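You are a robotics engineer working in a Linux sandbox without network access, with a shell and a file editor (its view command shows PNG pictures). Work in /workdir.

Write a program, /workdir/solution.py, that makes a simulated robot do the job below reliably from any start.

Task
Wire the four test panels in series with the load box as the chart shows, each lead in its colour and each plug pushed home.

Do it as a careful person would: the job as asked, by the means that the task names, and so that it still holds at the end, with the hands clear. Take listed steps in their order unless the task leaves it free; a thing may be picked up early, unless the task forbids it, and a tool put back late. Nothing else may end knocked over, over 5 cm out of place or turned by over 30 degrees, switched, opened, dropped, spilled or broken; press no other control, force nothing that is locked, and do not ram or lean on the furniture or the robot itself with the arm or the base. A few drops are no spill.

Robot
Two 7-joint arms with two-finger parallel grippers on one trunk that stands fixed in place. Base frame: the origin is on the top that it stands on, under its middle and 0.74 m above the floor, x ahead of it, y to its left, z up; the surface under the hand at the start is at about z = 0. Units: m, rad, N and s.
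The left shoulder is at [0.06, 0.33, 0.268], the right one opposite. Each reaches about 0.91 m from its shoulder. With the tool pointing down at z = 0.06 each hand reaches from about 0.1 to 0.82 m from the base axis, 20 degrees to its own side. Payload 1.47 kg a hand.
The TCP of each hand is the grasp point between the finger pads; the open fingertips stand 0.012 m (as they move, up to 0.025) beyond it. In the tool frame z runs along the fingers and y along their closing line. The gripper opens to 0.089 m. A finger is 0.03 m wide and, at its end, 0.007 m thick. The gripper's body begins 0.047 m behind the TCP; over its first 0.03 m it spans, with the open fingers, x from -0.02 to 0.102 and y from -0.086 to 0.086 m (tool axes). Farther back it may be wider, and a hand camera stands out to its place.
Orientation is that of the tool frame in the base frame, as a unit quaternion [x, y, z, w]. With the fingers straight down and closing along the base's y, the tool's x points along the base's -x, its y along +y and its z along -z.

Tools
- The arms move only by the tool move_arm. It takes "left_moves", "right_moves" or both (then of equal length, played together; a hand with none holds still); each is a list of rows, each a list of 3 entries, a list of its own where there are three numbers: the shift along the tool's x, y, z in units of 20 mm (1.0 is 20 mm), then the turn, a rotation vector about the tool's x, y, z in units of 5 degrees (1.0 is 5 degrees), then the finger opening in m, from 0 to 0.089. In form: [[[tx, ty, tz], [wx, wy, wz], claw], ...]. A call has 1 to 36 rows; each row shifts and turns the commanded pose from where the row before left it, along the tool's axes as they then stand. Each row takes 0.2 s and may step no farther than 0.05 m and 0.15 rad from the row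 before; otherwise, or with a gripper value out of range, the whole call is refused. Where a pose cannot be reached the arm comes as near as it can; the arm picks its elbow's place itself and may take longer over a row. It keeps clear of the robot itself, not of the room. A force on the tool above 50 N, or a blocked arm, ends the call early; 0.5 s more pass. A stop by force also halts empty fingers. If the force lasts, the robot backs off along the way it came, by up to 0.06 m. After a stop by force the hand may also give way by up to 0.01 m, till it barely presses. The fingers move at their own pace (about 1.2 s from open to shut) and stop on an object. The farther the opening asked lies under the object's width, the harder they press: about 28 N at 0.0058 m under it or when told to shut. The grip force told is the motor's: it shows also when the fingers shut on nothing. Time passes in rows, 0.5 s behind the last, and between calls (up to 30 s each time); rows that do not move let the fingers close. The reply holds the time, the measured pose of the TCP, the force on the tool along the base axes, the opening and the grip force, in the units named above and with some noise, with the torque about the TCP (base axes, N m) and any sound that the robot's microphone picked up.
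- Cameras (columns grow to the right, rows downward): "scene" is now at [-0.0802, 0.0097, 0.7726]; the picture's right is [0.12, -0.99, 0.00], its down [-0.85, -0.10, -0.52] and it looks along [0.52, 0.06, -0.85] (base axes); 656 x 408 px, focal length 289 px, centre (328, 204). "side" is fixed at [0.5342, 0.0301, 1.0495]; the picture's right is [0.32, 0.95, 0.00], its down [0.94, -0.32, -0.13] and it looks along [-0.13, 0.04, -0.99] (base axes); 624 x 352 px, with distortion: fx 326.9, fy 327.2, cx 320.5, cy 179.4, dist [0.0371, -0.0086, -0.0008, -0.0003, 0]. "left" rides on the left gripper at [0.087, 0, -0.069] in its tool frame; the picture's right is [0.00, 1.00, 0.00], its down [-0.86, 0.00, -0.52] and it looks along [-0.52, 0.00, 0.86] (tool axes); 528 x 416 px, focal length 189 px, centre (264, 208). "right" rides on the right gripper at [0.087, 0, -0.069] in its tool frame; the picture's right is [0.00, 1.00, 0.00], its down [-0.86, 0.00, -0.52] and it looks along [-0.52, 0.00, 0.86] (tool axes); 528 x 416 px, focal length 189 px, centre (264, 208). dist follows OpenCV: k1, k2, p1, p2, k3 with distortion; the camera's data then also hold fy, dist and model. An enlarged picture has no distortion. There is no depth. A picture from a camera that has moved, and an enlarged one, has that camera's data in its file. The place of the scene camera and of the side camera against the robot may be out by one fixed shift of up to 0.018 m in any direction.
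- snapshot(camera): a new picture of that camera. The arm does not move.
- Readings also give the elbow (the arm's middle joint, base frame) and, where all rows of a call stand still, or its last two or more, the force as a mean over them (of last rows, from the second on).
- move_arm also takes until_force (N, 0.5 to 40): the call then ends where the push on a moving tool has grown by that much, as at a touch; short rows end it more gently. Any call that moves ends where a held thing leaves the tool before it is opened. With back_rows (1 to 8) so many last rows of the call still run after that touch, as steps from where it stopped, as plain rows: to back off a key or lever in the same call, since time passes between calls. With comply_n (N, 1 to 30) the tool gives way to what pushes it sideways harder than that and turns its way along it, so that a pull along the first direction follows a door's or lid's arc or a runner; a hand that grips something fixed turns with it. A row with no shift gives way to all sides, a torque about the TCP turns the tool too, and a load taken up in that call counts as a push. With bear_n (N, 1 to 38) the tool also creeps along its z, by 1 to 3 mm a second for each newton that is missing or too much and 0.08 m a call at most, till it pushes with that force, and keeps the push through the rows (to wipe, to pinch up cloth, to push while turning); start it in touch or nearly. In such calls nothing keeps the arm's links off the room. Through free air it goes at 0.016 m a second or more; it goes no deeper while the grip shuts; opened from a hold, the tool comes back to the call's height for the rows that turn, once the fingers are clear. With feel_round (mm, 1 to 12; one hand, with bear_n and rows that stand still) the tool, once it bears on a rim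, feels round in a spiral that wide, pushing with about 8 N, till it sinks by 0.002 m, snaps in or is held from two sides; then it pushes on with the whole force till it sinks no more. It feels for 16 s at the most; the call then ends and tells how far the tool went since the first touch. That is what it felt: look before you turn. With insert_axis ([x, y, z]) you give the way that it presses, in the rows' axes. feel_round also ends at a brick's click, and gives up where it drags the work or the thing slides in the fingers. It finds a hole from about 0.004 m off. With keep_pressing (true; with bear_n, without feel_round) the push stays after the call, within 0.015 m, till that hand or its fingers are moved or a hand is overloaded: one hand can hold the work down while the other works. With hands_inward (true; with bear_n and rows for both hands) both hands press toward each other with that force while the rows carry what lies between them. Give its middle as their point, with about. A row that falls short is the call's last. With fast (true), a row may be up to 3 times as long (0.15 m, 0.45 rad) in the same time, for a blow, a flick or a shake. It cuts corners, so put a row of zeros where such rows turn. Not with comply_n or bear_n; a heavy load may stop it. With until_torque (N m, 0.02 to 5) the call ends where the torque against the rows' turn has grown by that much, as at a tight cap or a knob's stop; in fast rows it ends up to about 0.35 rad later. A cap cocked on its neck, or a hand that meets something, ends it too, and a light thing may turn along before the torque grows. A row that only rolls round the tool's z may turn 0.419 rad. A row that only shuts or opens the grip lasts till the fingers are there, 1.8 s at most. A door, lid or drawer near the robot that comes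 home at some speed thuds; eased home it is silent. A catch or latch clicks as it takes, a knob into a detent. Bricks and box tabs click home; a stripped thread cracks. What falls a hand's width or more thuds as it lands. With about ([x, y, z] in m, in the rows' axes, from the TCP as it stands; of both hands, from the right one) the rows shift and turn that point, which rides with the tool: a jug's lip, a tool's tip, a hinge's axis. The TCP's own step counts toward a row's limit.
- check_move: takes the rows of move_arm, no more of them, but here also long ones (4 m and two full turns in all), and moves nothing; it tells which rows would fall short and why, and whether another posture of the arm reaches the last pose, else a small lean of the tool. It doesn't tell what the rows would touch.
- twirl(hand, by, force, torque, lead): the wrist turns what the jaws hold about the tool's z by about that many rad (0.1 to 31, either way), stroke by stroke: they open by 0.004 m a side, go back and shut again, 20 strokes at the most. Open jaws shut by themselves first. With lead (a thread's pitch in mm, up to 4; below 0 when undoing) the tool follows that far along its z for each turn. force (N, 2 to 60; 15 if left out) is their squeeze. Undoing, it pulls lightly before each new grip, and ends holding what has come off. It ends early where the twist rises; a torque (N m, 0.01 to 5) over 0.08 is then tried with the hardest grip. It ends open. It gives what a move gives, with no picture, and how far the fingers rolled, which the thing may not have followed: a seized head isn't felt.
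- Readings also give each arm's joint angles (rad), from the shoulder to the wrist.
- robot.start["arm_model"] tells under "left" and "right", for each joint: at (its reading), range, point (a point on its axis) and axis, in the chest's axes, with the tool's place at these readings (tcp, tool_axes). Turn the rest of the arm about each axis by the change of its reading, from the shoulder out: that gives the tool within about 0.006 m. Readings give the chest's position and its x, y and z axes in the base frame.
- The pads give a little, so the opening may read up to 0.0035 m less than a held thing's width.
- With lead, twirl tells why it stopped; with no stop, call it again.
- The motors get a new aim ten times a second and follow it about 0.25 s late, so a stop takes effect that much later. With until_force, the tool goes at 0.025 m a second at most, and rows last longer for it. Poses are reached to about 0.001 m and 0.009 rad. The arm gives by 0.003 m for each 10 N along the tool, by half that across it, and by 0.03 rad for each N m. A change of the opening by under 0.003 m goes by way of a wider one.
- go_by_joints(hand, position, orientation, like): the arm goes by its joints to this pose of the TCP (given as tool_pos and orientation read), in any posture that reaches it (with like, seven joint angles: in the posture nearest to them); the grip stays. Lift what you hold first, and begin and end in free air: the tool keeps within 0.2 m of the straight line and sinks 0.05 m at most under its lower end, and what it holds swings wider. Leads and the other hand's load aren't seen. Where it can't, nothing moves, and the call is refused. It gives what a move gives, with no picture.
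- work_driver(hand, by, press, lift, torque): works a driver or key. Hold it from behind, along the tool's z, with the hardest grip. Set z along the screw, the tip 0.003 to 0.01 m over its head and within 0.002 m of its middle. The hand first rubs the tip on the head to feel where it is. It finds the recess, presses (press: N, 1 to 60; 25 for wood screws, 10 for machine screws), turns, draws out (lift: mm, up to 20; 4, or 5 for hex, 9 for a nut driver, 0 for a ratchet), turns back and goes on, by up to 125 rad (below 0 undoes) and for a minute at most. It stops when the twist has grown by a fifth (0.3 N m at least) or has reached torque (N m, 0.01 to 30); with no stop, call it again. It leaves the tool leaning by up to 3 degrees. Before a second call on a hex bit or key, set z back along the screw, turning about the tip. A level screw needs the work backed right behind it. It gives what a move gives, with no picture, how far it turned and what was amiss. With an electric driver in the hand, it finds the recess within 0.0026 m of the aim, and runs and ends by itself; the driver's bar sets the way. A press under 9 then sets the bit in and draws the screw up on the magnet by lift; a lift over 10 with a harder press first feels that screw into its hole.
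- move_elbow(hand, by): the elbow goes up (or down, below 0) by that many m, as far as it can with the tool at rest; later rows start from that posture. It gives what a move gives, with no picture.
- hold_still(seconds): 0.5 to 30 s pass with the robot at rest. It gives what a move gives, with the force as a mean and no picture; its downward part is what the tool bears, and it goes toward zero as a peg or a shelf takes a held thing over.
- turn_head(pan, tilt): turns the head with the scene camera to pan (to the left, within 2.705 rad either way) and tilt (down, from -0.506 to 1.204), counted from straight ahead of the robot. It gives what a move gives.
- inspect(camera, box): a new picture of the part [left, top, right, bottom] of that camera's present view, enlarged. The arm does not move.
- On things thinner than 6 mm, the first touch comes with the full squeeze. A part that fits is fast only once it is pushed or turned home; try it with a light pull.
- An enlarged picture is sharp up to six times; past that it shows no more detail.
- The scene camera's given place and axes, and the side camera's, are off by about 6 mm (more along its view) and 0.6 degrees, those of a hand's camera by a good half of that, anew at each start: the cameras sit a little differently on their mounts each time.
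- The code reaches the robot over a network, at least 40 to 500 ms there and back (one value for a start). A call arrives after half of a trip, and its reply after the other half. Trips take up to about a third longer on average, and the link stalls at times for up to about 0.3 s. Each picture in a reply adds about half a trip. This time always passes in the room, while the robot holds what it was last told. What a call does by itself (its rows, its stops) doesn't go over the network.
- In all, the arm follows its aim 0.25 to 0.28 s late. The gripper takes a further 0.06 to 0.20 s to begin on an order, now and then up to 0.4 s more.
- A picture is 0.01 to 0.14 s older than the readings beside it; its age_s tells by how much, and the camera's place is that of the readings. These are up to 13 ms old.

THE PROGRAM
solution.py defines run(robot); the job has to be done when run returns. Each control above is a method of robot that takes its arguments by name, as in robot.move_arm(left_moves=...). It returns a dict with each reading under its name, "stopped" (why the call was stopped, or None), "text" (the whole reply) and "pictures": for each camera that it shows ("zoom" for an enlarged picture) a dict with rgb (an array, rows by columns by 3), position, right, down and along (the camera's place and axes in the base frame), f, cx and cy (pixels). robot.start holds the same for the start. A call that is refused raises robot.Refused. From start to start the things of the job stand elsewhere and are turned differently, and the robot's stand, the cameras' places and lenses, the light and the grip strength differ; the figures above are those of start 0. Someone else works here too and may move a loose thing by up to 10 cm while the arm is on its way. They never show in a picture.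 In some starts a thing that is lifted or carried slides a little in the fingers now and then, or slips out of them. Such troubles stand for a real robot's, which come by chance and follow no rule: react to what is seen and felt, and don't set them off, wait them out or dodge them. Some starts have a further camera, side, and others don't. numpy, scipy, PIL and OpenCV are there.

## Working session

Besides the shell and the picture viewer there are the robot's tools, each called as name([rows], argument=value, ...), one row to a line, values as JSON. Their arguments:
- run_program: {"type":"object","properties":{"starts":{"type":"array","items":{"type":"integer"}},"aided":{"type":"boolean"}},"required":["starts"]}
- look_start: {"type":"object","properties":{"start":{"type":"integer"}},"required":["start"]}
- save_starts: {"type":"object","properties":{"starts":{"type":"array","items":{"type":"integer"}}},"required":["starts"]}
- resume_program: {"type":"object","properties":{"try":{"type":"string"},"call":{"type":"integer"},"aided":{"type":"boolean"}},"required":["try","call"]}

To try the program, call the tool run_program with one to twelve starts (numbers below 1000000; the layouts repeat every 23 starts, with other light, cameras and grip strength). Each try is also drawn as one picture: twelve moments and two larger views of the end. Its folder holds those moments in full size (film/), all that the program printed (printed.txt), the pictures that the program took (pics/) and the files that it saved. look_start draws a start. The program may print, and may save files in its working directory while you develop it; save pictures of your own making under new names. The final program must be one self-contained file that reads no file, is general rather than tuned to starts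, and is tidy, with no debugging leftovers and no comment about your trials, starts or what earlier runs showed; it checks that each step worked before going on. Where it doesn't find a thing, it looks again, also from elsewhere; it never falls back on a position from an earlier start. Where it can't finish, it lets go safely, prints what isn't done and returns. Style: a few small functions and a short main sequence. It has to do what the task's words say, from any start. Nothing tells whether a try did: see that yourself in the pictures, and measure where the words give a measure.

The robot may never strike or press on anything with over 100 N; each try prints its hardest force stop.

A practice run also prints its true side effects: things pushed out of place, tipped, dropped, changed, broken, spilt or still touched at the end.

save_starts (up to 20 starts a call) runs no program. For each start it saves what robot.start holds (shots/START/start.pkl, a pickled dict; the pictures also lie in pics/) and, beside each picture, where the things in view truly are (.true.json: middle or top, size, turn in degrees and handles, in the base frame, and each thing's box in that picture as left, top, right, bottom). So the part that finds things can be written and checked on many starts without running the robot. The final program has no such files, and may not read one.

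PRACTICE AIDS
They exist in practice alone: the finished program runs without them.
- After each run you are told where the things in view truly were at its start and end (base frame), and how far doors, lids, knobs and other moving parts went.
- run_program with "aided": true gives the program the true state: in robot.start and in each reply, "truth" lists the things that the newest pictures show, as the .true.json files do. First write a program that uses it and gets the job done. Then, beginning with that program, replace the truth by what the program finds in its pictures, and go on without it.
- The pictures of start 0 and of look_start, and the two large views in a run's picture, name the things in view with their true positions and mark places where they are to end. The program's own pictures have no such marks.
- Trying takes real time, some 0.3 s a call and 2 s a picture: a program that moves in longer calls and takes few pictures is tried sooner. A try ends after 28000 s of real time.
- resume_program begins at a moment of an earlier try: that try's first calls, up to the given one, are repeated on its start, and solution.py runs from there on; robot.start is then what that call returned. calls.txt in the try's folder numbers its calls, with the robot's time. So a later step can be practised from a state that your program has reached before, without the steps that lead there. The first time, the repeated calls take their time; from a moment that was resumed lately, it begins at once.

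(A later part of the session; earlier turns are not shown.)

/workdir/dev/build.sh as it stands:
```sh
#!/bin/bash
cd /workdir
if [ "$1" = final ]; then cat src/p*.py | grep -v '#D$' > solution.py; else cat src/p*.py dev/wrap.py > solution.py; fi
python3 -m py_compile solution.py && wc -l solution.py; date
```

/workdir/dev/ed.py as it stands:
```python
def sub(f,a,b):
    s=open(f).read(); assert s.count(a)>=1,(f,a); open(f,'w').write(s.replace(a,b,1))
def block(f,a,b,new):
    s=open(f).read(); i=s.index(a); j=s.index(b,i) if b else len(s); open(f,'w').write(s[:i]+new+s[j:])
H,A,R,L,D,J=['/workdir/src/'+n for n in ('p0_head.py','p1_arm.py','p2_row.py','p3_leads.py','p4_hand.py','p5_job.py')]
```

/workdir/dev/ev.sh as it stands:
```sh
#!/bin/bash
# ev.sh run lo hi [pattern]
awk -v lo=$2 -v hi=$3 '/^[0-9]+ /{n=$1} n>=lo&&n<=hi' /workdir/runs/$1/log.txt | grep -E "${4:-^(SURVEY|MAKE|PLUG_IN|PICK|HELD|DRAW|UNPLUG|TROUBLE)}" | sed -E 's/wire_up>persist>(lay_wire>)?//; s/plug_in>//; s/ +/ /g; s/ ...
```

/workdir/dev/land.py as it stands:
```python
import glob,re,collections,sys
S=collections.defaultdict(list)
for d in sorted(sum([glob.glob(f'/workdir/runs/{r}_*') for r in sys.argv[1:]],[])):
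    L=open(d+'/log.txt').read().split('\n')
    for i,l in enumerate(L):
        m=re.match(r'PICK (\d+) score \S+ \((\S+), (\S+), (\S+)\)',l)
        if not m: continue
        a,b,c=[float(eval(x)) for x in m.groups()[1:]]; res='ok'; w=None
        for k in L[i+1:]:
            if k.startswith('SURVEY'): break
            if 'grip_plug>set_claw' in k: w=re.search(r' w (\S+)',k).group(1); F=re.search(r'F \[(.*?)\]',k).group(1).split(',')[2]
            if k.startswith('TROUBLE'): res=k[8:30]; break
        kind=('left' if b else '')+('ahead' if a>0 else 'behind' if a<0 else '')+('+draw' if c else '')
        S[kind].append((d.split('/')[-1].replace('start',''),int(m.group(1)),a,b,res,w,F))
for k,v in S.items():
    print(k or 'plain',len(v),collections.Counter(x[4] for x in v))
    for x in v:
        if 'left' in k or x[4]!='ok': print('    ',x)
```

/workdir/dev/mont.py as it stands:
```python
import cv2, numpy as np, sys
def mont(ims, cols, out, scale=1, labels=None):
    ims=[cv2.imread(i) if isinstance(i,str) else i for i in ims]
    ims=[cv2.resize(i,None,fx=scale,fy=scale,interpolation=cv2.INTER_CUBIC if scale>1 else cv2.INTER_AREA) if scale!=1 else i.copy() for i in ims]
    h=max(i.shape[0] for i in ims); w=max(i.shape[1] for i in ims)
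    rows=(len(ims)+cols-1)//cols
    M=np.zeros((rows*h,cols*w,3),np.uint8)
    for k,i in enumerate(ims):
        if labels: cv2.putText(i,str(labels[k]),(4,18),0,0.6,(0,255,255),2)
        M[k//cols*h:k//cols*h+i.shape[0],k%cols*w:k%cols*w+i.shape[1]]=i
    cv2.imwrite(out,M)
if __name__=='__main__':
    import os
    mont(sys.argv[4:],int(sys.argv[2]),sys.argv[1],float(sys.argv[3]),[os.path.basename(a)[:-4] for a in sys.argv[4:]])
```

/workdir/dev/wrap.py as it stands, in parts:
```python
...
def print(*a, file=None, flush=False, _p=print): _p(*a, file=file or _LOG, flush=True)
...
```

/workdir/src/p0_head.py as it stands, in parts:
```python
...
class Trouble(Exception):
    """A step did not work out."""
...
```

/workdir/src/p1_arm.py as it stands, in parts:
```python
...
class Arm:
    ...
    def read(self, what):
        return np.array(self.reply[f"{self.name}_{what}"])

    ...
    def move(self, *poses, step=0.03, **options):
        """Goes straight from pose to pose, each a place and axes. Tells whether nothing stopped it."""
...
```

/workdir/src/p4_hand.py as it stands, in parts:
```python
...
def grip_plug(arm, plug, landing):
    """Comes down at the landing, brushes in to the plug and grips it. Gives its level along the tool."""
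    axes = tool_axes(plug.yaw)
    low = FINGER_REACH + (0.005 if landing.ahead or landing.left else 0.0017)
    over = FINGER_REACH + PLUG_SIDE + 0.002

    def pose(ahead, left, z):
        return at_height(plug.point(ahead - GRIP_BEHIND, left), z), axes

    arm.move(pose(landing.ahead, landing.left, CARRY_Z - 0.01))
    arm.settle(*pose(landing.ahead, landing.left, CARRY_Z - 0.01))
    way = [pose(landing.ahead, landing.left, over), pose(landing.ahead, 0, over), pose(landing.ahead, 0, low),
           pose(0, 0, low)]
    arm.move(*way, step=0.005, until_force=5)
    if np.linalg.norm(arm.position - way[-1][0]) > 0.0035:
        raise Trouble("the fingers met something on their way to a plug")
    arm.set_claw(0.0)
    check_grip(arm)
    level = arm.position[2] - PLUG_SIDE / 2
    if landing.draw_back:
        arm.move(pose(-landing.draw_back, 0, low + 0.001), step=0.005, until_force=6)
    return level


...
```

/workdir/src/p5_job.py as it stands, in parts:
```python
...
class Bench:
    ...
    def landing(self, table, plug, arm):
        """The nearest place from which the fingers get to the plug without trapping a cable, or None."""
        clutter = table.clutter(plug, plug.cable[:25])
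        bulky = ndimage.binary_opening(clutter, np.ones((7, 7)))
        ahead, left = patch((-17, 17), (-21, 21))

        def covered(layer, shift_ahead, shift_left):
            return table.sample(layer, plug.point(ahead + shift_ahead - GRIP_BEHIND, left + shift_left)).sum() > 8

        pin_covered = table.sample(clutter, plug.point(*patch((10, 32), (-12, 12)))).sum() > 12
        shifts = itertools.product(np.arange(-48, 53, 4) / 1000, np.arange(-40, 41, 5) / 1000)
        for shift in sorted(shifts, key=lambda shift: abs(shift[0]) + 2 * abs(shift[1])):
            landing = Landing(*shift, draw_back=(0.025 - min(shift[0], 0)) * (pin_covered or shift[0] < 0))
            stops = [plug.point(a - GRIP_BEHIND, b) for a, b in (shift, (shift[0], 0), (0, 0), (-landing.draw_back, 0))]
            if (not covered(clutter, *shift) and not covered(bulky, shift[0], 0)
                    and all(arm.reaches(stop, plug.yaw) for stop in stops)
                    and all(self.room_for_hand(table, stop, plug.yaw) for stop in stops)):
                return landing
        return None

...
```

run_program(starts=[189,191,193,194,197,198,199,201,204,206,207,209])

```text
start 189: the program ran to its end; ended at 861 s after 415 calls; force stops 0; side effects: none; picture: runs/025_start189/film.png
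truly, at the start (base frame, m): red lead middle [0.358, 0.363, 0.003]; red plug middle [0.432, 0.47, 0.007], turned -62.0 degrees; red plug middle [0.489, 0.364, 0.007], turned -62.0 degrees; blue lead middle [0.15, -0.003, 0.003]; blue plug middle [0.224, 0.105, 0.007], turned -62.0 degrees; blue plug middle [0.281, -0.001, 0.007], turned -62.0 degrees; blue lead middle [0.239, -0.19, 0.003]; blue plug middle [0.277, -0.07, 0.007], turned -52.0 degrees; blue plug middle [0.38, -0.168, 0.007], turned -53.0 degrees; blue lead middle [0.234, -0.196, 0.004]; blue plug middle [0.346, -0.119, 0.007], turned -80.0 degrees; blue plug middle [0.35, -0.236, 0.007], turned -76.0 degrees; black lead middle [0.231, -0.379, 0.003]; black plug middle [0.339, -0.306, 0.007], turned -83.0 degrees; black plug middle [0.354, -0.425, 0.007], turned -83.0 degrees
truly, at the end (base frame, m): red lead middle [0.309, 0.164, 0.021]; red plug middle [0.406, 0.297, 0.034], turned -90.0 degrees; red plug middle [0.406, 0.027, 0.034], turned -91.0 degrees; blue lead middle [0.292, 0.193, 0.015]; blue plug middle [0.406, 0.239, 0.034], turned -90.0 degrees; blue plug middle [0.406, 0.162, 0.034], turned -90.0 degrees; blue lead middle [0.299, -0.001, 0.015]; blue plug middle [0.406, 0.104, 0.034], turned -90.0 degrees; blue plug middle [0.406, -0.108, 0.034], turned -90.0 degrees; blue lead middle [0.291, -0.202, 0.015]; blue plug middle [0.406, -0.166, 0.034], turned -90.0 degrees; blue plug middle [0.406, -0.243, 0.034], turned -90.0 degrees; black lead middle [0.309, -0.165, 0.021]; black plug middle [0.406, -0.031, 0.034], turned -90.0 degrees; black plug middle [0.406, -0.301, 0.034], turned -90.0 degrees

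start 191: the program ran to its end; ended at 811 s after 401 calls; force stops 0; side effects: none; picture: runs/025_start191/film.png
truly, at the start (base frame, m): red lead middle [0.305, 0.271, 0.003]; red plug middle [0.418, 0.336, 0.007], turned -87.0 degrees; red plug middle [0.424, 0.216, 0.007], turned -87.0 degrees; blue lead middle [0.225, 0.0, 0.005]; blue plug middle [0.319, 0.072, 0.007], turned -82.0 degrees; blue plug middle [0.36, -0.025, 0.007], turned -80.0 degrees; blue lead middle [0.272, -0.017, 0.003]; blue plug middle [0.403, 0.018, 0.007], turned -103.0 degrees; blue plug middle [0.368, -0.093, 0.007], turned -96.0 degrees; blue lead middle [0.232, -0.13, 0.003]; blue plug middle [0.362, -0.148, 0.007], turned -122.0 degrees; blue plug middle [0.294, -0.245, 0.007], turned -126.0 degrees; black lead middle [0.304, -0.401, 0.003]; black plug middle [0.425, -0.351, 0.007], turned -95.0 degrees; black plug middle [0.415, -0.471, 0.007], turned -95.0 degrees
truly, at the end (base frame, m): red lead middle [0.359, 0.112, 0.021]; red plug middle [0.456, 0.247, 0.034], turned -90.0 degrees; red plug middle [0.456, -0.023, 0.034], turned -90.0 degrees; blue lead middle [0.341, 0.148, 0.015]; blue plug middle [0.456, 0.189, 0.034], turned -90.0 degrees; blue plug middle [0.456, 0.112, 0.034], turned -90.0 degrees; blue lead middle [0.365, -0.077, 0.018]; blue plug middle [0.456, 0.054, 0.034], turned -90.0 degrees; blue plug middle [0.456, -0.158, 0.034], turned -89.0 degrees; blue lead middle [0.354, -0.243, 0.017]; blue plug middle [0.456, -0.216, 0.034], turned -90.0 degrees; blue plug middle [0.456, -0.293, 0.034], turned -90.0 degrees; black lead middle [0.36, -0.215, 0.017]; black plug middle [0.456, -0.081, 0.034], turned -90.0 degrees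; black plug middle [0.456, -0.351, 0.034], turned -90.0 degrees

start 193: the program ran to its end; ended at 906 s after 412 calls; force stops 0; side effects: none; picture: runs/025_start193/film.png
truly, at the start (base frame, m): red lead middle [0.201, 0.22, 0.003]; red plug middle [0.316, 0.28, 0.007], turned -90.0 degrees; red plug middle [0.317, 0.16, 0.007], turned -90.0 degrees; blue lead middle [0.28, 0.036, 0.005]; blue plug middle [0.38, 0.118, 0.007], turned -82.0 degrees; blue plug middle [0.406, -0.003, 0.007], turned -77.0 degrees; blue lead middle [0.268, 0.057, 0.003]; blue plug middle [0.397, 0.052, 0.007], turned -118.0 degrees; blue plug middle [0.339, -0.054, 0.007], turned -124.0 degrees; blue lead middle [0.271, -0.17, 0.003]; blue plug middle [0.381, -0.1, 0.007], turned -84.0 degrees; blue plug middle [0.392, -0.219, 0.007], turned -84.0 degrees; black lead middle [0.341, -0.36, 0.003]; black plug middle [0.472, -0.353, 0.007], turned -114.0 degrees; black plug middle [0.423, -0.463, 0.007], turned -114.0 degrees
truly, at the end (base frame, m): red lead middle [0.359, 0.162, 0.02]; red plug middle [0.456, 0.297, 0.034], turned -90.0 degrees; red plug middle [0.456, 0.027, 0.034], turned -90.0 degrees; blue lead middle [0.351, 0.168, 0.015]; blue plug middle [0.456, 0.239, 0.034], turned -90.0 degrees; blue plug middle [0.456, 0.162, 0.034], turned -90.0 degrees; blue lead middle [0.358, 0.017, 0.015]; blue plug middle [0.456, 0.104, 0.034], turned -90.0 degrees; blue plug middle [0.456, -0.108, 0.034], turned -90.0 degrees; blue lead middle [0.341, -0.201, 0.015]; blue plug middle [0.456, -0.166, 0.034], turned -90.0 degrees; blue plug middle [0.456, -0.243, 0.034], turned -90.0 degrees; black lead middle [0.359, -0.166, 0.021]; black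 plug middle [0.456, -0.031, 0.034], turned -90.0 degrees; black plug middle [0.456, -0.301, 0.034], turned -90.0 degrees

start 194: the program ran to its end; ended at 1067 s after 461 calls; force stops 0; side effects: none; picture: runs/025_start194/film.png
truly, at the start (base frame, m): red lead middle [0.217, 0.466, 0.003]; red plug middle [0.338, 0.516, 0.007], turned -95.0 degrees; red plug middle [0.327, 0.396, 0.007], turned -95.0 degrees; blue lead middle [0.133, 0.186, 0.003]; blue plug middle [0.249, 0.248, 0.007], turned -89.0 degrees; blue plug middle [0.251, 0.128, 0.007], turned -89.0 degrees; blue lead middle [0.245, 0.125, 0.005]; blue plug middle [0.375, 0.156, 0.007], turned -110.0 degrees; blue plug middle [0.334, 0.044, 0.007], turned -110.0 degrees; blue lead middle [0.177, -0.041, 0.003]; blue plug middle [0.247, 0.07, 0.007], turned -60.0 degrees; blue plug middle [0.308, -0.034, 0.007], turned -60.0 degrees; black lead middle [0.241, -0.207, 0.003]; black plug middle [0.331, -0.113, 0.007], turned -71.0 degrees; black plug middle [0.37, -0.226, 0.007], turned -71.0 degrees
truly, at the end (base frame, m): red lead middle [0.31, 0.261, 0.017]; red plug middle [0.406, 0.397, 0.034], turned -90.0 degrees; red plug middle [0.406, 0.127, 0.034], turned -90.0 degrees; blue lead middle [0.299, 0.279, 0.014]; blue plug middle [0.406, 0.339, 0.034], turned -90.0 degrees; blue plug middle [0.406, 0.262, 0.034], turned -90.0 degrees; blue lead middle [0.321, 0.123, 0.018]; blue plug middle [0.406, 0.204, 0.034], turned -90.0 degrees; blue plug middle [0.406, -0.008, 0.034], turned -90.0 degrees; blue lead middle [0.293, -0.107, 0.014]; blue plug middle [0.406, -0.066, 0.034], turned -90.0 degrees; blue plug middle [0.406, -0.143, 0.034], turned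 -90.0 degrees; black lead middle [0.309, -0.066, 0.02]; black plug middle [0.406, 0.069, 0.034], turned -90.0 degrees; black plug middle [0.406, -0.201, 0.034], turned -90.0 degrees

start 197: the program ran to its end; ended at 821 s after 393 calls; force stops 0; side effects: none; picture: runs/025_start197/film.png
truly, at the start (base frame, m): red lead middle [0.261, 0.297, 0.003]; red plug middle [0.392, 0.289, 0.007], turned -121.0 degrees; red plug middle [0.329, 0.186, 0.007], turned -122.0 degrees; blue lead middle [0.298, 0.151, 0.003]; blue plug middle [0.403, 0.228, 0.007], turned -81.0 degrees; blue plug middle [0.421, 0.109, 0.007], turned -81.0 degrees; blue lead middle [0.242, -0.005, 0.004]; blue plug middle [0.361, 0.048, 0.007], turned -93.0 degrees; blue plug middle [0.354, -0.072, 0.007], turned -93.0 degrees; blue lead middle [0.296, -0.083, 0.003]; blue plug middle [0.405, -0.011, 0.007], turned -84.0 degrees; blue plug middle [0.418, -0.13, 0.007], turned -84.0 degrees; black lead middle [0.291, -0.331, 0.003]; black plug middle [0.406, -0.269, 0.007], turned -89.0 degrees; black plug middle [0.409, -0.389, 0.007], turned -89.0 degrees
truly, at the end (base frame, m): red lead middle [0.36, 0.169, 0.02]; red plug middle [0.456, 0.297, 0.034], turned -90.0 degrees; red plug middle [0.456, 0.027, 0.034], turned -90.0 degrees; blue lead middle [0.358, 0.215, 0.018]; blue plug middle [0.456, 0.239, 0.034], turned -90.0 degrees; blue plug middle [0.456, 0.162, 0.034], turned -90.0 degrees; blue lead middle [0.35, -0.004, 0.015]; blue plug middle [0.456, 0.104, 0.034], turned -90.0 degrees; blue plug middle [0.456, -0.108, 0.034], turned -90.0 degrees; blue lead middle [0.381, -0.153, 0.025]; blue plug middle [0.456, -0.166, 0.034], turned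 -90.0 degrees; blue plug middle [0.456, -0.243, 0.034], turned -90.0 degrees; black lead middle [0.36, -0.165, 0.017]; black plug middle [0.456, -0.031, 0.034], turned -90.0 degrees; black plug middle [0.456, -0.301, 0.034], turned -90.0 degrees

start 198: the program ran to its end; ended at 950 s after 430 calls; force stops 0; side effects: none; picture: runs/025_start198/film.png
truly, at the start (base frame, m): red lead middle [0.248, 0.315, 0.003]; red plug middle [0.377, 0.294, 0.007], turned -126.0 degrees; red plug middle [0.305, 0.198, 0.007], turned -127.0 degrees; blue lead middle [0.295, 0.163, 0.003]; blue plug middle [0.384, 0.229, 0.007], turned -73.0 degrees; blue plug middle [0.419, 0.114, 0.007], turned -73.0 degrees; blue lead middle [0.277, -0.125, 0.004]; blue plug middle [0.377, -0.042, 0.007], turned -77.0 degrees; blue plug middle [0.403, -0.159, 0.007], turned -77.0 degrees; blue lead middle [0.298, -0.177, 0.003]; blue plug middle [0.415, -0.119, 0.007], turned -91.0 degrees; blue plug middle [0.414, -0.239, 0.007], turned -91.0 degrees; black lead middle [0.267, -0.371, 0.003]; black plug middle [0.361, -0.281, 0.007], turned -73.0 degrees; black plug middle [0.396, -0.396, 0.007], turned -73.0 degrees
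truly, at the end (base frame, m): red lead middle [0.359, 0.162, 0.021]; red plug middle [0.456, 0.297, 0.034], turned -90.0 degrees; red plug middle [0.456, 0.027, 0.034], turned -91.0 degrees; blue lead middle [0.353, 0.225, 0.016]; blue plug middle [0.456, 0.239, 0.034], turned -90.0 degrees; blue plug middle [0.456, 0.162, 0.034], turned -90.0 degrees; blue lead middle [0.349, -0.003, 0.016]; blue plug middle [0.456, 0.104, 0.034], turned -90.0 degrees; blue plug middle [0.456, -0.108, 0.034], turned -90.0 degrees; blue lead middle [0.383, -0.155, 0.026]; blue plug middle [0.455, -0.166, 0.034], turned -90.0 degrees; blue plug middle [0.456, -0.243, 0.034], turned -90.0 degrees; black lead middle [0.36, -0.164, 0.019]; black plug middle [0.456, -0.031, 0.034], turned -90.0 degrees; black plug middle [0.456, -0.301, 0.034], turned -90.0 degrees

start 199: the program ran to its end; ended at 863 s after 419 calls; force stops 1, the hardest at 50 N; side effects: none; picture: runs/025_start199/film.png
truly, at the start (base frame, m): red lead middle [0.283, 0.238, 0.003]; red plug middle [0.391, 0.311, 0.007], turned -82.0 degrees; red plug middle [0.406, 0.192, 0.007], turned -83.0 degrees; blue lead middle [0.248, 0.208, 0.004]; blue plug middle [0.38, 0.236, 0.007], turned -102.0 degrees; blue plug middle [0.341, 0.126, 0.007], turned -101.0 degrees; blue lead middle [0.277, -0.081, 0.004]; blue plug middle [0.408, -0.043, 0.007], turned -97.0 degrees; blue plug middle [0.373, -0.168, 0.007], turned -103.0 degrees; blue lead middle [0.284, -0.211, 0.003]; blue plug middle [0.378, -0.12, 0.007], turned -78.0 degrees; blue plug middle [0.412, -0.237, 0.007], turned -74.0 degrees; black lead middle [0.172, -0.204, 0.003]; black plug middle [0.299, -0.178, 0.007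], turned -103.0 degrees; black plug middle [0.271, -0.283, 0.007], turned -102.0 degrees
truly, at the end (base frame, m): red lead middle [0.359, 0.161, 0.019]; red plug middle [0.456, 0.297, 0.034], turned -90.0 degrees; red plug middle [0.456, 0.027, 0.034], turned -90.0 degrees; blue lead middle [0.341, 0.2, 0.016]; blue plug middle [0.456, 0.239, 0.034], turned -90.0 degrees; blue plug middle [0.456, 0.162, 0.034], turned -90.0 degrees; blue lead middle [0.349, -0.002, 0.015]; blue plug middle [0.456, 0.104, 0.034], turned -90.0 degrees; blue plug middle [0.456, -0.108, 0.034], turned -90.0 degrees; blue lead middle [0.359, -0.173, 0.017]; blue plug middle [0.456, -0.166, 0.034], turned -90.0 degrees; blue plug middle [0.456, -0.243, 0.034], turned -90.0 degrees; black lead middle [0.36, -0.165, 0.018]; black plug middle [0.456, -0.031, 0.034], turned -90.0 degrees; black plug middle [0.456, -0.301, 0.034], turned -90.0 degrees

start 201: the program ran to its end; ended at 915 s after 435 calls; force stops 0; side effects: none; picture: runs/025_start201/film.png
truly, at the start (base frame, m): red lead middle [0.238, 0.077, 0.003]; red plug middle [0.327, 0.166, 0.007], turned -80.0 degrees; red plug middle [0.37, 0.052, 0.007], turned -71.0 degrees; blue lead middle [0.19, 0.043, 0.004]; blue plug middle [0.289, 0.112, 0.007], turned -86.0 degrees; blue plug middle [0.32, 0.009, 0.007], turned -81.0 degrees; blue lead middle [0.193, -0.108, 0.003]; blue plug middle [0.311, -0.052, 0.007], turned -92.0 degrees; blue plug middle [0.307, -0.171, 0.007], turned -92.0 degrees; blue lead middle [0.141, -0.188, 0.004]; blue plug middle [0.247, -0.108, 0.007], turned -80.0 degrees; blue plug middle [0.265, -0.228, 0.007], turned -80.0 degrees; black lead middle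 [0.192, -0.451, 0.003]; black plug middle [0.294, -0.37, 0.007], turned -79.0 degrees; black plug middle [0.317, -0.487, 0.007], turned -79.0 degrees
truly, at the end (base frame, m): red lead middle [0.31, 0.061, 0.019]; red plug middle [0.406, 0.197, 0.034], turned -90.0 degrees; red plug middle [0.406, -0.073, 0.034], turned -90.0 degrees; blue lead middle [0.291, 0.1, 0.016]; blue plug middle [0.406, 0.139, 0.034], turned -90.0 degrees; blue plug middle [0.406, 0.062, 0.034], turned -90.0 degrees; blue lead middle [0.299, -0.101, 0.015]; blue plug middle [0.406, 0.004, 0.034], turned -90.0 degrees; blue plug middle [0.406, -0.208, 0.034], turned -90.0 degrees; blue lead middle [0.291, -0.301, 0.015]; blue plug middle [0.406, -0.266, 0.034], turned -90.0 degrees; blue plug middle [0.406, -0.343, 0.034], turned -90.0 degrees; black lead middle [0.309, -0.265, 0.021]; black plug middle [0.406, -0.131, 0.034], turned -90.0 degrees; black plug middle [0.406, -0.401, 0.034], turned -90.0 degrees

start 204: the program ran to its end; ended at 797 s after 336 calls; force stops 0; side effects: none; picture: runs/025_start204/film.png
truly, at the start (base frame, m): red lead middle [0.269, 0.43, 0.003]; red plug middle [0.399, 0.43, 0.007], turned -118.0 degrees; red plug middle [0.344, 0.324, 0.007], turned -118.0 degrees; blue lead middle [0.246, 0.145, 0.004]; blue plug middle [0.36, 0.208, 0.007], turned -89.0 degrees; blue plug middle [0.363, 0.088, 0.007], turned -89.0 degrees; blue lead middle [0.268, 0.077, 0.003]; blue plug middle [0.381, 0.142, 0.007], turned -87.0 degrees; blue plug middle [0.387, 0.022, 0.007], turned -87.0 degrees; blue lead middle [0.267, -0.08, 0.003]; blue plug middle [0.39, -0.034, 0.007], turned -97.0 degrees; blue plug middle [0.375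, -0.154, 0.007], turned -97.0 degrees; black lead middle [0.295, -0.315, 0.003]; black plug middle [0.412, -0.257, 0.007], turned -91.0 degrees; black plug middle [0.411, -0.377, 0.007], turned -91.0 degrees
truly, at the end (base frame, m): red lead middle [0.359, 0.161, 0.021]; red plug middle [0.456, 0.297, 0.034], turned -90.0 degrees; red plug middle [0.456, 0.027, 0.034], turned -90.0 degrees; blue lead middle [0.341, 0.197, 0.015]; blue plug middle [0.456, 0.239, 0.034], turned -90.0 degrees; blue plug middle [0.456, 0.162, 0.034], turned -90.0 degrees; blue lead middle [0.349, -0.001, 0.015]; blue plug middle [0.456, 0.104, 0.034], turned -90.0 degrees; blue plug middle [0.456, -0.108, 0.034], turned -90.0 degrees; blue lead middle [0.342, -0.2, 0.015]; blue plug middle [0.456, -0.166, 0.034], turned -90.0 degrees; blue plug middle [0.456, -0.243, 0.034], turned -90.0 degrees; black lead middle [0.359, -0.166, 0.021]; black plug middle [0.456, -0.031, 0.034], turned -90.0 degrees; black plug middle [0.456, -0.301, 0.034], turned -90.0 degrees

start 206: the program ran to its end; ended at 756 s after 360 calls; force stops 0; side effects: none; picture: runs/025_start206/film.png
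truly, at the start (base frame, m): red lead middle [0.28, 0.279, 0.003]; red plug middle [0.337, 0.396, 0.007], turned -53.0 degrees; red plug middle [0.409, 0.3, 0.007], turned -53.0 degrees; blue lead middle [0.214, 0.064, 0.003]; blue plug middle [0.326, 0.141, 0.007], turned -83.0 degrees; blue plug middle [0.33, 0.017, 0.007], turned -77.0 degrees; blue lead middle [0.239, -0.02, 0.004]; blue plug middle [0.357, 0.063, 0.007], turned -75.0 degrees; blue plug middle [0.342, -0.042, 0.007], turned -64.0 degrees; blue lead middle [0.27, -0.133, 0.004]; blue plug middle [0.386, -0.109, 0.007], turned -113.0 degrees; blue plug middle [0.374, -0.226, 0.007], turned -110.0 degrees; black lead middle [0.273, -0.364, 0.003]; black plug middle [0.382, -0.291, 0.007], turned -83.0 degrees; black plug middle [0.396, -0.41, 0.007], turned -83.0 degrees
truly, at the end (base frame, m): red lead middle [0.359, 0.162, 0.02]; red plug middle [0.456, 0.297, 0.034], turned -90.0 degrees; red plug middle [0.456, 0.027, 0.034], turned -90.0 degrees; blue lead middle [0.343, 0.191, 0.014]; blue plug middle [0.456, 0.239, 0.034], turned -90.0 degrees; blue plug middle [0.456, 0.162, 0.034], turned -90.0 degrees; blue lead middle [0.349, -0.001, 0.015]; blue plug middle [0.456, 0.104, 0.034], turned -90.0 degrees; blue plug middle [0.456, -0.108, 0.034], turned -90.0 degrees; blue lead middle [0.343, -0.194, 0.015]; blue plug middle [0.456, -0.166, 0.034], turned -91.0 degrees; blue plug middle [0.456, -0.243, 0.034], turned -90.0 degrees; black lead middle [0.359, -0.165, 0.021]; black plug middle [0.456, -0.031, 0.034], turned -90.0 degrees; black plug middle [0.456, -0.301, 0.034], turned -90.0 degrees

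start 207: the program ran to its end; ended at 993 s after 423 calls; force stops 0; side effects: none; picture: runs/025_start207/film.png
truly, at the start (base frame, m): red lead middle [0.327, 0.492, 0.003]; red plug middle [0.457, 0.488, 0.007], turned -119.0 degrees; red plug middle [0.399, 0.383, 0.007], turned -119.0 degrees; blue lead middle [0.246, 0.163, 0.003]; blue plug middle [0.377, 0.165, 0.007], turned -116.0 degrees; blue plug middle [0.324, 0.058, 0.007], turned -116.0 degrees; blue lead middle [0.292, 0.078, 0.004]; blue plug middle [0.416, 0.111, 0.007], turned -101.0 degrees; blue plug middle [0.394, -0.006, 0.007], turned -103.0 degrees; blue lead middle [0.236, -0.16, 0.003]; blue plug middle [0.346, -0.08, 0.007], turned -78.0 degrees; blue plug middle [0.357, -0.2, 0.007], turned -84.0 degrees; black lead middle [0.253, -0.163, 0.005]; black plug middle [0.379, -0.155, 0.007], turned -113.0 degrees; black plug middle [0.34, -0.263, 0.007], turned -115.0 degrees
truly, at the end (base frame, m): red lead middle [0.359, 0.212, 0.022]; red plug middle [0.456, 0.347, 0.034], turned -90.0 degrees; red plug middle [0.456, 0.077, 0.034], turned -90.0 degrees; blue lead middle [0.349, 0.221, 0.016]; blue plug middle [0.456, 0.289, 0.034], turned -90.0 degrees; blue plug middle [0.456, 0.212, 0.034], turned -90.0 degrees; blue lead middle [0.355, 0.067, 0.017]; blue plug middle [0.456, 0.154, 0.034], turned -90.0 degrees; blue plug middle [0.456, -0.058, 0.034], turned -90.0 degrees; blue lead middle [0.361, -0.17, 0.036]; blue plug middle [0.456, -0.116, 0.034], turned -90.0 degrees; blue plug middle [0.456, -0.193, 0.034], turned -90.0 degrees; black lead middle [0.361, -0.125, 0.045]; black plug middle [0.456, 0.019, 0.034], turned -89.0 degrees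; black plug middle [0.456, -0.251, 0.034], turned -90.0 degrees

start 209: the program ran to its end; ended at 903 s after 379 calls; force stops 0; side effects: none; picture: runs/025_start209/film.png
truly, at the start (base frame, m): red lead middle [0.221, 0.425, 0.003]; red plug middle [0.35, 0.445, 0.007], turned -108.0 degrees; red plug middle [0.312, 0.332, 0.007], turned -108.0 degrees; blue lead middle [0.159, 0.163, 0.003]; blue plug middle [0.279, 0.216, 0.007], turned -93.0 degrees; blue plug middle [0.272, 0.096, 0.007], turned -93.0 degrees; blue lead middle [0.177, 0.024, 0.003]; blue plug middle [0.306, 0.049, 0.007], turned -106.0 degrees; blue plug middle [0.27, -0.066, 0.007], turned -101.0 degrees; blue lead middle [0.153, -0.079, 0.004]; blue plug middle [0.255, 0.0, 0.007], turned -81.0 degrees; blue plug middle [0.279, -0.119, 0.007], turned -79.0 degrees; black lead middle [0.24, -0.436, 0.003]; black plug middle [0.321, -0.333, 0.007], turned -65.0 degrees; black plug middle [0.37, -0.442, 0.007], turned -65.0 degrees
truly, at the end (base frame, m): red lead middle [0.259, 0.162, 0.021]; red plug middle [0.356, 0.297, 0.034], turned -90.0 degrees; red plug middle [0.356, 0.027, 0.034], turned -90.0 degrees; blue lead middle [0.241, 0.197, 0.015]; blue plug middle [0.356, 0.239, 0.034], turned -90.0 degrees; blue plug middle [0.356, 0.162, 0.034], turned -90.0 degrees; blue lead middle [0.249, -0.001, 0.016]; blue plug middle [0.356, 0.104, 0.034], turned -90.0 degrees; blue plug middle [0.356, -0.108, 0.034], turned -90.0 degrees; blue lead middle [0.241, -0.201, 0.015]; blue plug middle [0.356, -0.166, 0.034], turned -90.0 degrees; blue plug middle [0.356, -0.243, 0.034], turned -90.0 degrees; black lead middle [0.259, -0.166, 0.022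]; black plug middle [0.356, -0.031, 0.034], turned -89.0 degrees; black plug middle [0.356, -0.301, 0.034], turned -90.0 degrees
```

```bash
cd /workdir && python3 dev/sum.py 025 | cut -c1-420; dev/build.sh final
```

```text
189 ends: calls 415 real 1843 cpu 223 F23 ey0.44 out (-0.6, 0.4) REPUSH [114, 333, 347, 371, 394]; DRAW OUT [165, 204, 239]
191 ends: calls 401 real 1773 cpu 214 F22 ey0.52 out (-1.0, 0.7) MAKE WAY [32]; DRAW OUT [172]; REPUSH [321, 336, 369, 382]
193 ends: calls 412 real 1945 cpu 231 F22 ey0.44 out (-0.7, 0.5) MAKE WAY [32, 45]; a lead got caught or slipped out while i [164, 179]; DRAW OUT [171, 276]; REPUSH [344, 381, 402]
194 ends: calls 461 real 2152 cpu 316 F22 ey0.54 out (-0.4, 0.9) MAKE WAY [36, 50]; DRAW OUT [201, 220]; a lead got caught or slipped out while i [226]; REPUSH [371, 384, 424, 440]
197 ends: calls 393 real 1759 cpu 208 F24 ey0.44 out (-0.4, 0.7) MAKE WAY [32, 45, 62]; REPUSH [332, 344, 383]
198 ends: calls 430 real 1867 cpu 213 F23 ey0.44 out (-0.8, 0.3) MAKE WAY [32, 46]; the plug has shifted in the fingers [109]; REPUSH [168, 356, 385, 409]
199 ends: calls 419 real 1920 cpu 232 F22 ey0.45 out (-1.0, 0.2) MAKE WAY [32, 46, 63, 66]; no arm gets there [63, 66]; a lead got caught or slipped out while i [304]; DRAW OUT [311]; REPUSH [387, 409]
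201 ends: calls 435 real 1936 cpu 220 F23 ey0.43 out (-1.4, 0.7) MAKE WAY [32, 51, 73]; the plug has shifted in the fingers [301]; REPUSH [358, 371, 395, 416]
204 ends: calls 336 real 1658 cpu 195 F22 ey0.44 out (-0.5, 0.1) MAKE WAY [36]; REPUSH [288]
206 ends: calls 360 real 1742 cpu 208 F22 ey0.48 out (-0.7, 0.4) a blue plug is no longer where it was se [155]; DRAW OUT [158]; REPUSH [291, 304, 339]
207 ends: calls 423 real 1900 cpu 214 F23 ey0.54 out (-0.3, 0.6) MAKE WAY [36, 45, 59]; the fingers met something on their way t [41]; REPUSH [331, 344, 371, 386, 404]
209 ends: calls 379 real 1761 cpu 191 F24 ey0.48 out (-0.4, 0.3) REPUSH [296, 325, 349, 369]
1071 solution.py
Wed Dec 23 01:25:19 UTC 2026
```

```bash
cd /workdir && n=$(grep -m1 'stops so far' runs/025_start199/log.txt | cut -d' ' -f1); dev/ev.sh 025_start199 $((n-7)) $((n+4)) '^[A-Z]|move|rest' 400 | sed 's/><genexpr>//'; grep -E '^HOME [0-9]+ 7' runs/025_start19[78]/log.txt; python3 - <<E
import sys,cv2,glob; sys.path.insert(0,'dev')
from mont import mont
d='runs/025_start199/'
k=[f for f in sorted(glob.glob(d+'k*.png')) if int(f[-8:-4])<=$n][-1]
k2=sorted(glob.glob('runs/016_start130/k*.png'))
I=[cv2.resize(cv2.imread(f)[50:190,50:190],None,fx=2.5,fy=2.5) for f in [k,'runs/023_start176/k0277.png','runs/016_start130/k0330.png','runs/016_start130/k0342.png']]
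mont(I,4,'tmp/a.png',1,['199','176','130a','130b'])
E
grep 'stops so far' runs/016_start130/log.txt | grep -E 'above 50|force on the tool rose|over 50' | cut -c1-200 | head -3
```

```text
297 pick>grip_plug>settle>move R t=635.0 [0.3065, -0.1771, 0.073] yaw 24.2 F [0.1, 0.2, -0.5] w 0.0249 ey -0.3487 
298 pick>grip_plug>settle>move R t=635.8 [0.3066, -0.1758, 0.0716] yaw 24.2 F [-0.6, -0.2, 0.1] w 0.0249 ey -0.3504 
299 pick>grip_plug>settle>move R t=636.6 [0.3055, -0.1772, 0.0718] yaw 24.2 F [0.4, -0.6, -0.4] w 0.0249 ey -0.3481 
300 pick>grip_plug>move R t=640.3 [0.2998, -0.1637, 0.0299] yaw 24.5 F [0.0, 0.4, -0.5] w 0.0249 ey -0.3218 {'until_force': 5} 
301 pick>grip_plug>set_claw>rest R t=645.9 [0.2998, -0.1637, 0.03] yaw 24.5 F [-0.2, -0.7, 1.0] w 0.0128 ey -0.3218 
302 pick>grip_plug>move R t=647.1 [0.2966, -0.1646, 0.0307] yaw 24.6 F [0.7, 0.2, 0.3] w 0.0132 ey -0.323 {'until_force': 6} ['stopped in row 3 (right hand): the force on the tool changed by as much as was asked; the ']
303 carry>move R t=648.3 [0.2966, -0.1652, 0.0348] yaw 24.5 F [1.4, -12.8, 1.5] w 0.0138 ey -0.3225 {'until_force': 5} ['stopped in row 1 (right hand): the force on the tool changed by as much as was asked; the ']
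304 carry>move R t=649.1 [0.2965, -0.1651, 0.0349] yaw 24.6 F [0.6, -0.1, -0.1] w 0.0276 ey -0.3278 ['stops so far: 1, the hardest at 50 N', 'stopped in row 1 (right hand): the force on the tool passed its limit at 50 N (the reading']
Trying again: a lead got caught or slipped out while it was carried.
TROUBLE a lead got caught or slipped out while it was carried
305 free_hand>lay_down>move R t=650.1 [0.2979, -0.1641, 0.0371] yaw 24.6 F [-1.0, -1.1, 6.6] w 0.0 ey -0.3258 {'until_force': 3} ['stops so far: 1, the hardest at 50 N', 'stopped in row 2 (right hand): the force on the tool changed by as much as was asked; the ']
306 free_hand>lay_down>let_go>set_claw>rest R t=652.0 [0.2979, -0.1641, 0.0373] yaw 24.7 F [0.2, 0.0, 0.0] w 0.0247 ey -0.3258 ['stops so far: 1, the hardest at 50 N']
307 free_hand>lay_down>let_go>move R t=654.7 [0.2871, -0.1683, 0.0792] yaw 24.7 F [-0.2, -0.5, 0.3] w 0.0247 ey -0.3627 {'until_force': 8} ['stops so far: 1, the hardest at 50 N']
308 free_hand>lay_down>let_go>rise>move R t=655.9 [0.2863, -0.1684, 0.15] yaw 24.7 F [-0.5, -0.7, 0.2] w 0.0247 ey -0.3953 ['stops so far: 1, the hardest at 50 N']
runs/025_start197/log.txt:HOME 326 7 body 0.091 out 0.7
runs/025_start197/log.txt:HOME 337 7 body 0.091 out 0.1
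runs/025_start198/log.txt:HOME 369 7 body 0.092 out -0.1
```

View /workdir/tmp/a.png

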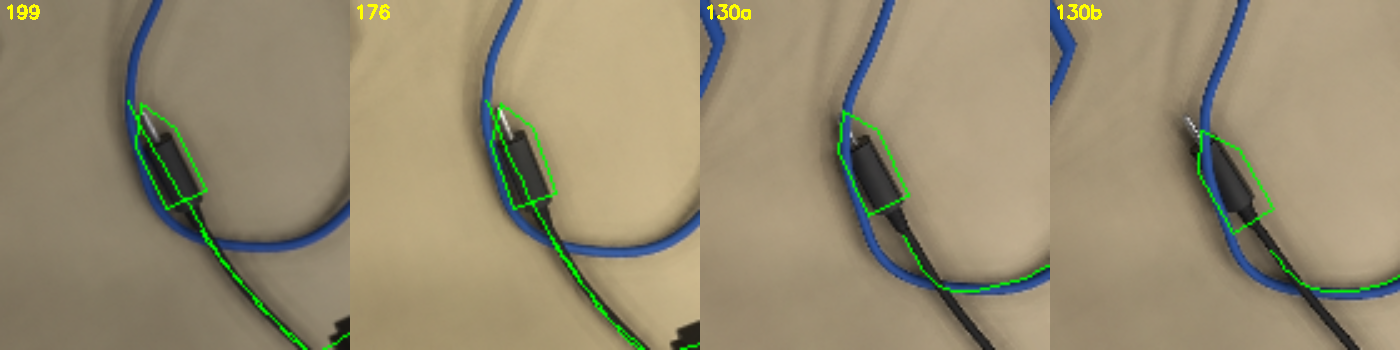

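```bash
cd /workdir && python3 dev/land.py 016 017 020 021 023 025 | cut -c1-150; python3 - <<'E'
import glob,re,collections
C=collections.Counter()
for d in sum([glob.glob(f'/workdir/runs/{r}_*') for r in '016 017 020 021 023 025'.split()],[]):
    L=open(d+'/log.txt').read().split('\n')
    for i,l in enumerate(L):
        if l.startswith('DRAW'):
            res='ok'
            for k in L[i+1:]:
                if k.startswith('SURVEY'): break
                if k.startswith('TROUBLE'): res=d[-3:]+k[7:30]; break
            C[res]+=1
print(C)
E
```

```text
plain 572 Counter({'ok': 556, 'INJECT pitch+': 4, 'the plug has shifted i': 3, 'INJECT pitch-': 3, 'INJECT nopush': 3, "INJECT ('drop', 1)": 2, 'the f
     ('016_130', 100, 0.0, 0.0, 'the plug has shifted i', '0.0128', ' -1.0')
     ('020_125', 89, 0.0, 0.0, "INJECT ('drop', 1)", '0.0128', ' -0.5')
     ('020_125', 158, 0.0, 0.0, 'INJECT pitch+', '0.0129', ' 0.8')
     ('020_125', 212, 0.0, 0.0, 'INJECT pitch-', '0.013', ' -1.2')
     ('020_129', 111, 0.0, 0.0, 'INJECT nopush', '0.0128', ' -0.6')
     ('020_129', 135, 0.0, 0.0, 'INJECT pitch+', '0.0126', ' 1.0')
     ('020_129', 196, 0.0, 0.0, 'INJECT pitch-', '0.0128', ' 0.5')
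     ('020_131', 42, 0.0, 0.0, "INJECT ('drop', 1)", '0.0129', ' 0.2')
     ('020_131', 81, 0.0, 0.0, 'INJECT nopush', '0.0128', ' 0.6')
     ('020_131', 115, 0.0, 0.0, 'INJECT pitch+', '0.0129', ' 0.3')
     ('020_132', 133, 0.0, 0.0, 'INJECT nopush', '0.0129', ' 0.7')
     ('020_132', 166, 0.0, 0.0, 'INJECT pitch+', '0.0135', ' -0.5')
     ('020_132', 222, 0.0, 0.0, 'INJECT pitch-', '0.0125', ' -0.5')
     ('025_198', 93, 0.0, 0.0, 'the plug has shifted i', '0.0126', ' -0.2')
     ('025_201', 286, 0.0, 0.0, 'the plug has shifted i', '0.0129', ' 0.2')
     ('025_207', 38, 0.0, 0.0, 'the fingers met someth', None, ' 0.1')
behind+draw 61 Counter({'ok': 57, 'a lead got caught or s': 2, "INJECT ('drop', 9)": 1, 'the plug has shifted i': 1})
     ('016_124', 162, -0.028, 0.0, 'a lead got caught or s', '0.0134', ' -0.1')
     ('020_125', 327, -0.016, 0.0, "INJECT ('drop', 9)", '0.0129', ' 0.5')
     ('021_140', 391, -0.004, 0.0, 'the plug has shifted i', '0.0144', ' -0.2')
     ('025_193', 157, -0.028, 0.0, 'a lead got caught or s', '0.0131', ' -0.2')
left 18 Counter({'ok': 18})
     ('016_117', 184, 0.0, -0.015, 'ok', '0.0132', ' -0.6')
     ('016_124', 34, 0.0, -0.015, 'ok', '0.0128', ' 0.5')
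     ('016_126', 55, 0.0, 0.015, 'ok', '0.0126', ' -0.3')
     ('016_127', 228, 0.0, 0.015, 'ok', '0.0129', ' 0.5')
     ('016_130', 190, 0.0, -0.01, 'ok', '0.013', ' 0.8')
     ('017_135', 155, 0.0, -0.01, 'ok', '0.0129', ' 0.4')
     ('017_137', 136, 0.0, 0.015, 'ok', '0.0133', ' -0.1')
     ('017_153', 168, 0.0, -0.01, 'ok', '0.0128', ' 0.4')
     ('017_153', 323, 0.0, 0.015, 'ok', '0.0131', ' 0.3')
     ('021_140', 83, 0.0, -0.015, 'ok', '0.0128', ' -0.5')
     ('021_149', 57, 0.0, 0.015, 'ok', '0.0126', ' -0.3')
     ('021_155', 240, 0.0, -0.005, 'ok', '0.013', ' 0.1')
     ('023_162', 38, 0.0, -0.01, 'ok', '0.0133', ' -0.3')
     ('025_198', 253, 0.0, 0.005, 'ok', '0.0128', ' 0.4')
     ('025_199', 174, 0.0, -0.01, 'ok', '0.0128', ' 0.3')
     ('025_201', 233, 0.0, -0.005, 'ok', '0.0132', ' -0.2')
     ('025_204', 146, 0.0, -0.01, 'ok', '0.0127', ' 0.5')
     ('025_206', 135, 0.0, 0.01, 'ok', '0.0132', ' 1.1')
+draw 66 Counter({'ok': 60, "INJECT ('drop', 9)": 3, "INJECT ('drop', 1)": 1, 'a lead got caught or s': 1, 'INJECT pitch-': 1})
     ('020_129', 71, 0.0, 0.0, "INJECT ('drop', 1)", '0.013', ' -0.4')
     ('020_129', 228, 0.0, 0.0, 'a lead got caught or s', '0.0135', ' 0.0')
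     ('020_129', 293, 0.0, 0.0, "INJECT ('drop', 9)", '0.0129', ' -0.9')
     ('020_131', 173, 0.0, 0.0, 'INJECT pitch-', '0.0128', ' -0.1')
     ('020_131', 255, 0.0, 0.0, "INJECT ('drop', 9)", '0.0127', ' 1.3')
     ('020_132', 341, 0.0, 0.0, "INJECT ('drop', 9)", '0.0132', ' 0.3')
ahead 7 Counter({'ok': 7})
left+draw 17 Counter({'ok': 8, 'no plug sits squarely ': 3, 'a lead got caught or s': 3, 'the fingers met someth': 2, 'INJECT nopush': 1})
     ('016_125', 74, 0.0, -0.015, 'ok', '0.013', ' 0.3')
     ('016_127', 67, 0.0, 0.015, 'ok', '0.0129', ' -0.2')
     ('016_130', 317, 0.0, -0.015, 'no plug sits squarely ', '0.0211', ' -0.2')
     ('016_130', 330, 0.0, -0.015, 'no plug sits squarely ', '0.0038', ' 18.1')
     ('016_130', 342, 0.0, -0.015, 'no plug sits squarely ', '0.0066', ' -0.5')
     ('017_129', 180, 0.0, 0.015, 'ok', '0.013', ' 3.4')
     ('017_137', 160, 0.0, 0.015, 'the fingers met someth', None, ' -0.1')
     ('017_153', 295, 0.0, -0.015, 'a lead got caught or s', '0.0139', ' 0.0')
     ('020_125', 71, 0.0, -0.015, 'ok', '0.0133', ' 0.2')
     ('020_125', 124, 0.0, -0.015, 'INJECT nopush', '0.0128', ' 0.4')
     ('021_147', 34, 0.0, -0.015, 'ok', '0.0126', ' -0.4')
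     ('021_148', 73, 0.0, -0.015, 'ok', '0.0128', ' -0.5')
     ('021_160', 133, 0.0, 0.015, 'the fingers met someth', None, ' -0.3')
     ('021_160', 159, 0.0, 0.01, 'ok', '0.0128', ' 1.5')
     ('023_173', 64, 0.0, 0.015, 'ok', '0.013', ' 0.4')
     ('023_176', 277, 0.0, -0.015, 'a lead got caught or s', '0.0128', ' -0.7')
     ('025_199', 295, 0.0, -0.015, 'a lead got caught or s', '0.0128', ' 1.0')
leftahead 5 Counter({'ok': 5})
     ('017_116', 38, 0.008, -0.01, 'ok', '0.0127', ' 0.3')
     ('023_176', 186, 0.004, -0.005, 'ok', '0.0129', ' 0.9')
     ('023_176', 308, 0.016, 0.01, 'ok', '0.0133', ' -0.5')
     ('023_181', 157, 0.008, -0.005, 'ok', '0.0133', ' 0.1')
     ('025_199', 326, 0.004, 0.01, 'ok', '0.0131', ' -0.1')
ahead+draw 1 Counter({'ok': 1})
leftbehind+draw 6 Counter({'ok': 5, "INJECT ('drop', 1)": 1})
     ('017_123', 134, -0.004, -0.005, 'ok', '0.013', ' 0.5')
     ('020_129', 270, -0.008, 0.005, 'ok', '0.013', ' 0.0')
     ('020_132', 94, -0.008, -0.005, "INJECT ('drop', 1)", '0.013', ' -0.6')
     ('020_132', 110, -0.004, -0.005, 'ok', '0.0128', ' -0.3')
     ('021_145', 58, -0.012, 0.005, 'ok', '0.013', ' 0.0')
     ('023_169', 124, -0.004, -0.005, 'ok', '0.0128', ' -0.1')
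Counter({'ok': 39, '145 a lead got caught or s': 3, '140 a lead got caught or s': 1, '145 the fingers did not ge': 1, '193 a lead got caught or s': 1, '194 a lead got caught or s': 1})
```

```bash
cd /workdir && python3 - <<'E'
exec(open('/workdir/dev/ed.py').read())
sub(J,'''        shifts = itertools.product(np.arange(-48, 53, 4) / 1000, np.arange(-40, 41, 5) / 1000)
''','''        sideways = 10 if pin_covered else 40
        shifts = itertools.product(np.arange(-48, 53, 4) / 1000, np.arange(-sideways, sideways + 1, 5) / 1000)
''')
sub(D,'''    if landing.draw_back:
        arm.move(pose(-landing.draw_back, 0, low + 0.001), step=0.005, until_force=6)
''','''    if landing.draw_back and not arm.move(pose(-landing.draw_back, 0, low + 0.001), step=0.005, until_force=6):
        raise Trouble("a plug did not come free of the cable over it")
''')
E
grep -h "grip_plug>move.*'until_force': 6" runs/01[67]*/log.txt runs/02*/log.txt | grep -c stopped; grep -h "grip_plug>move.*'until_force': 6" runs/01[67]*/log.txt runs/02*/log.txt | wc -l; dev/build.sh
```

```text
7
146
1177 solution.py
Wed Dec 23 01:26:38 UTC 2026
```

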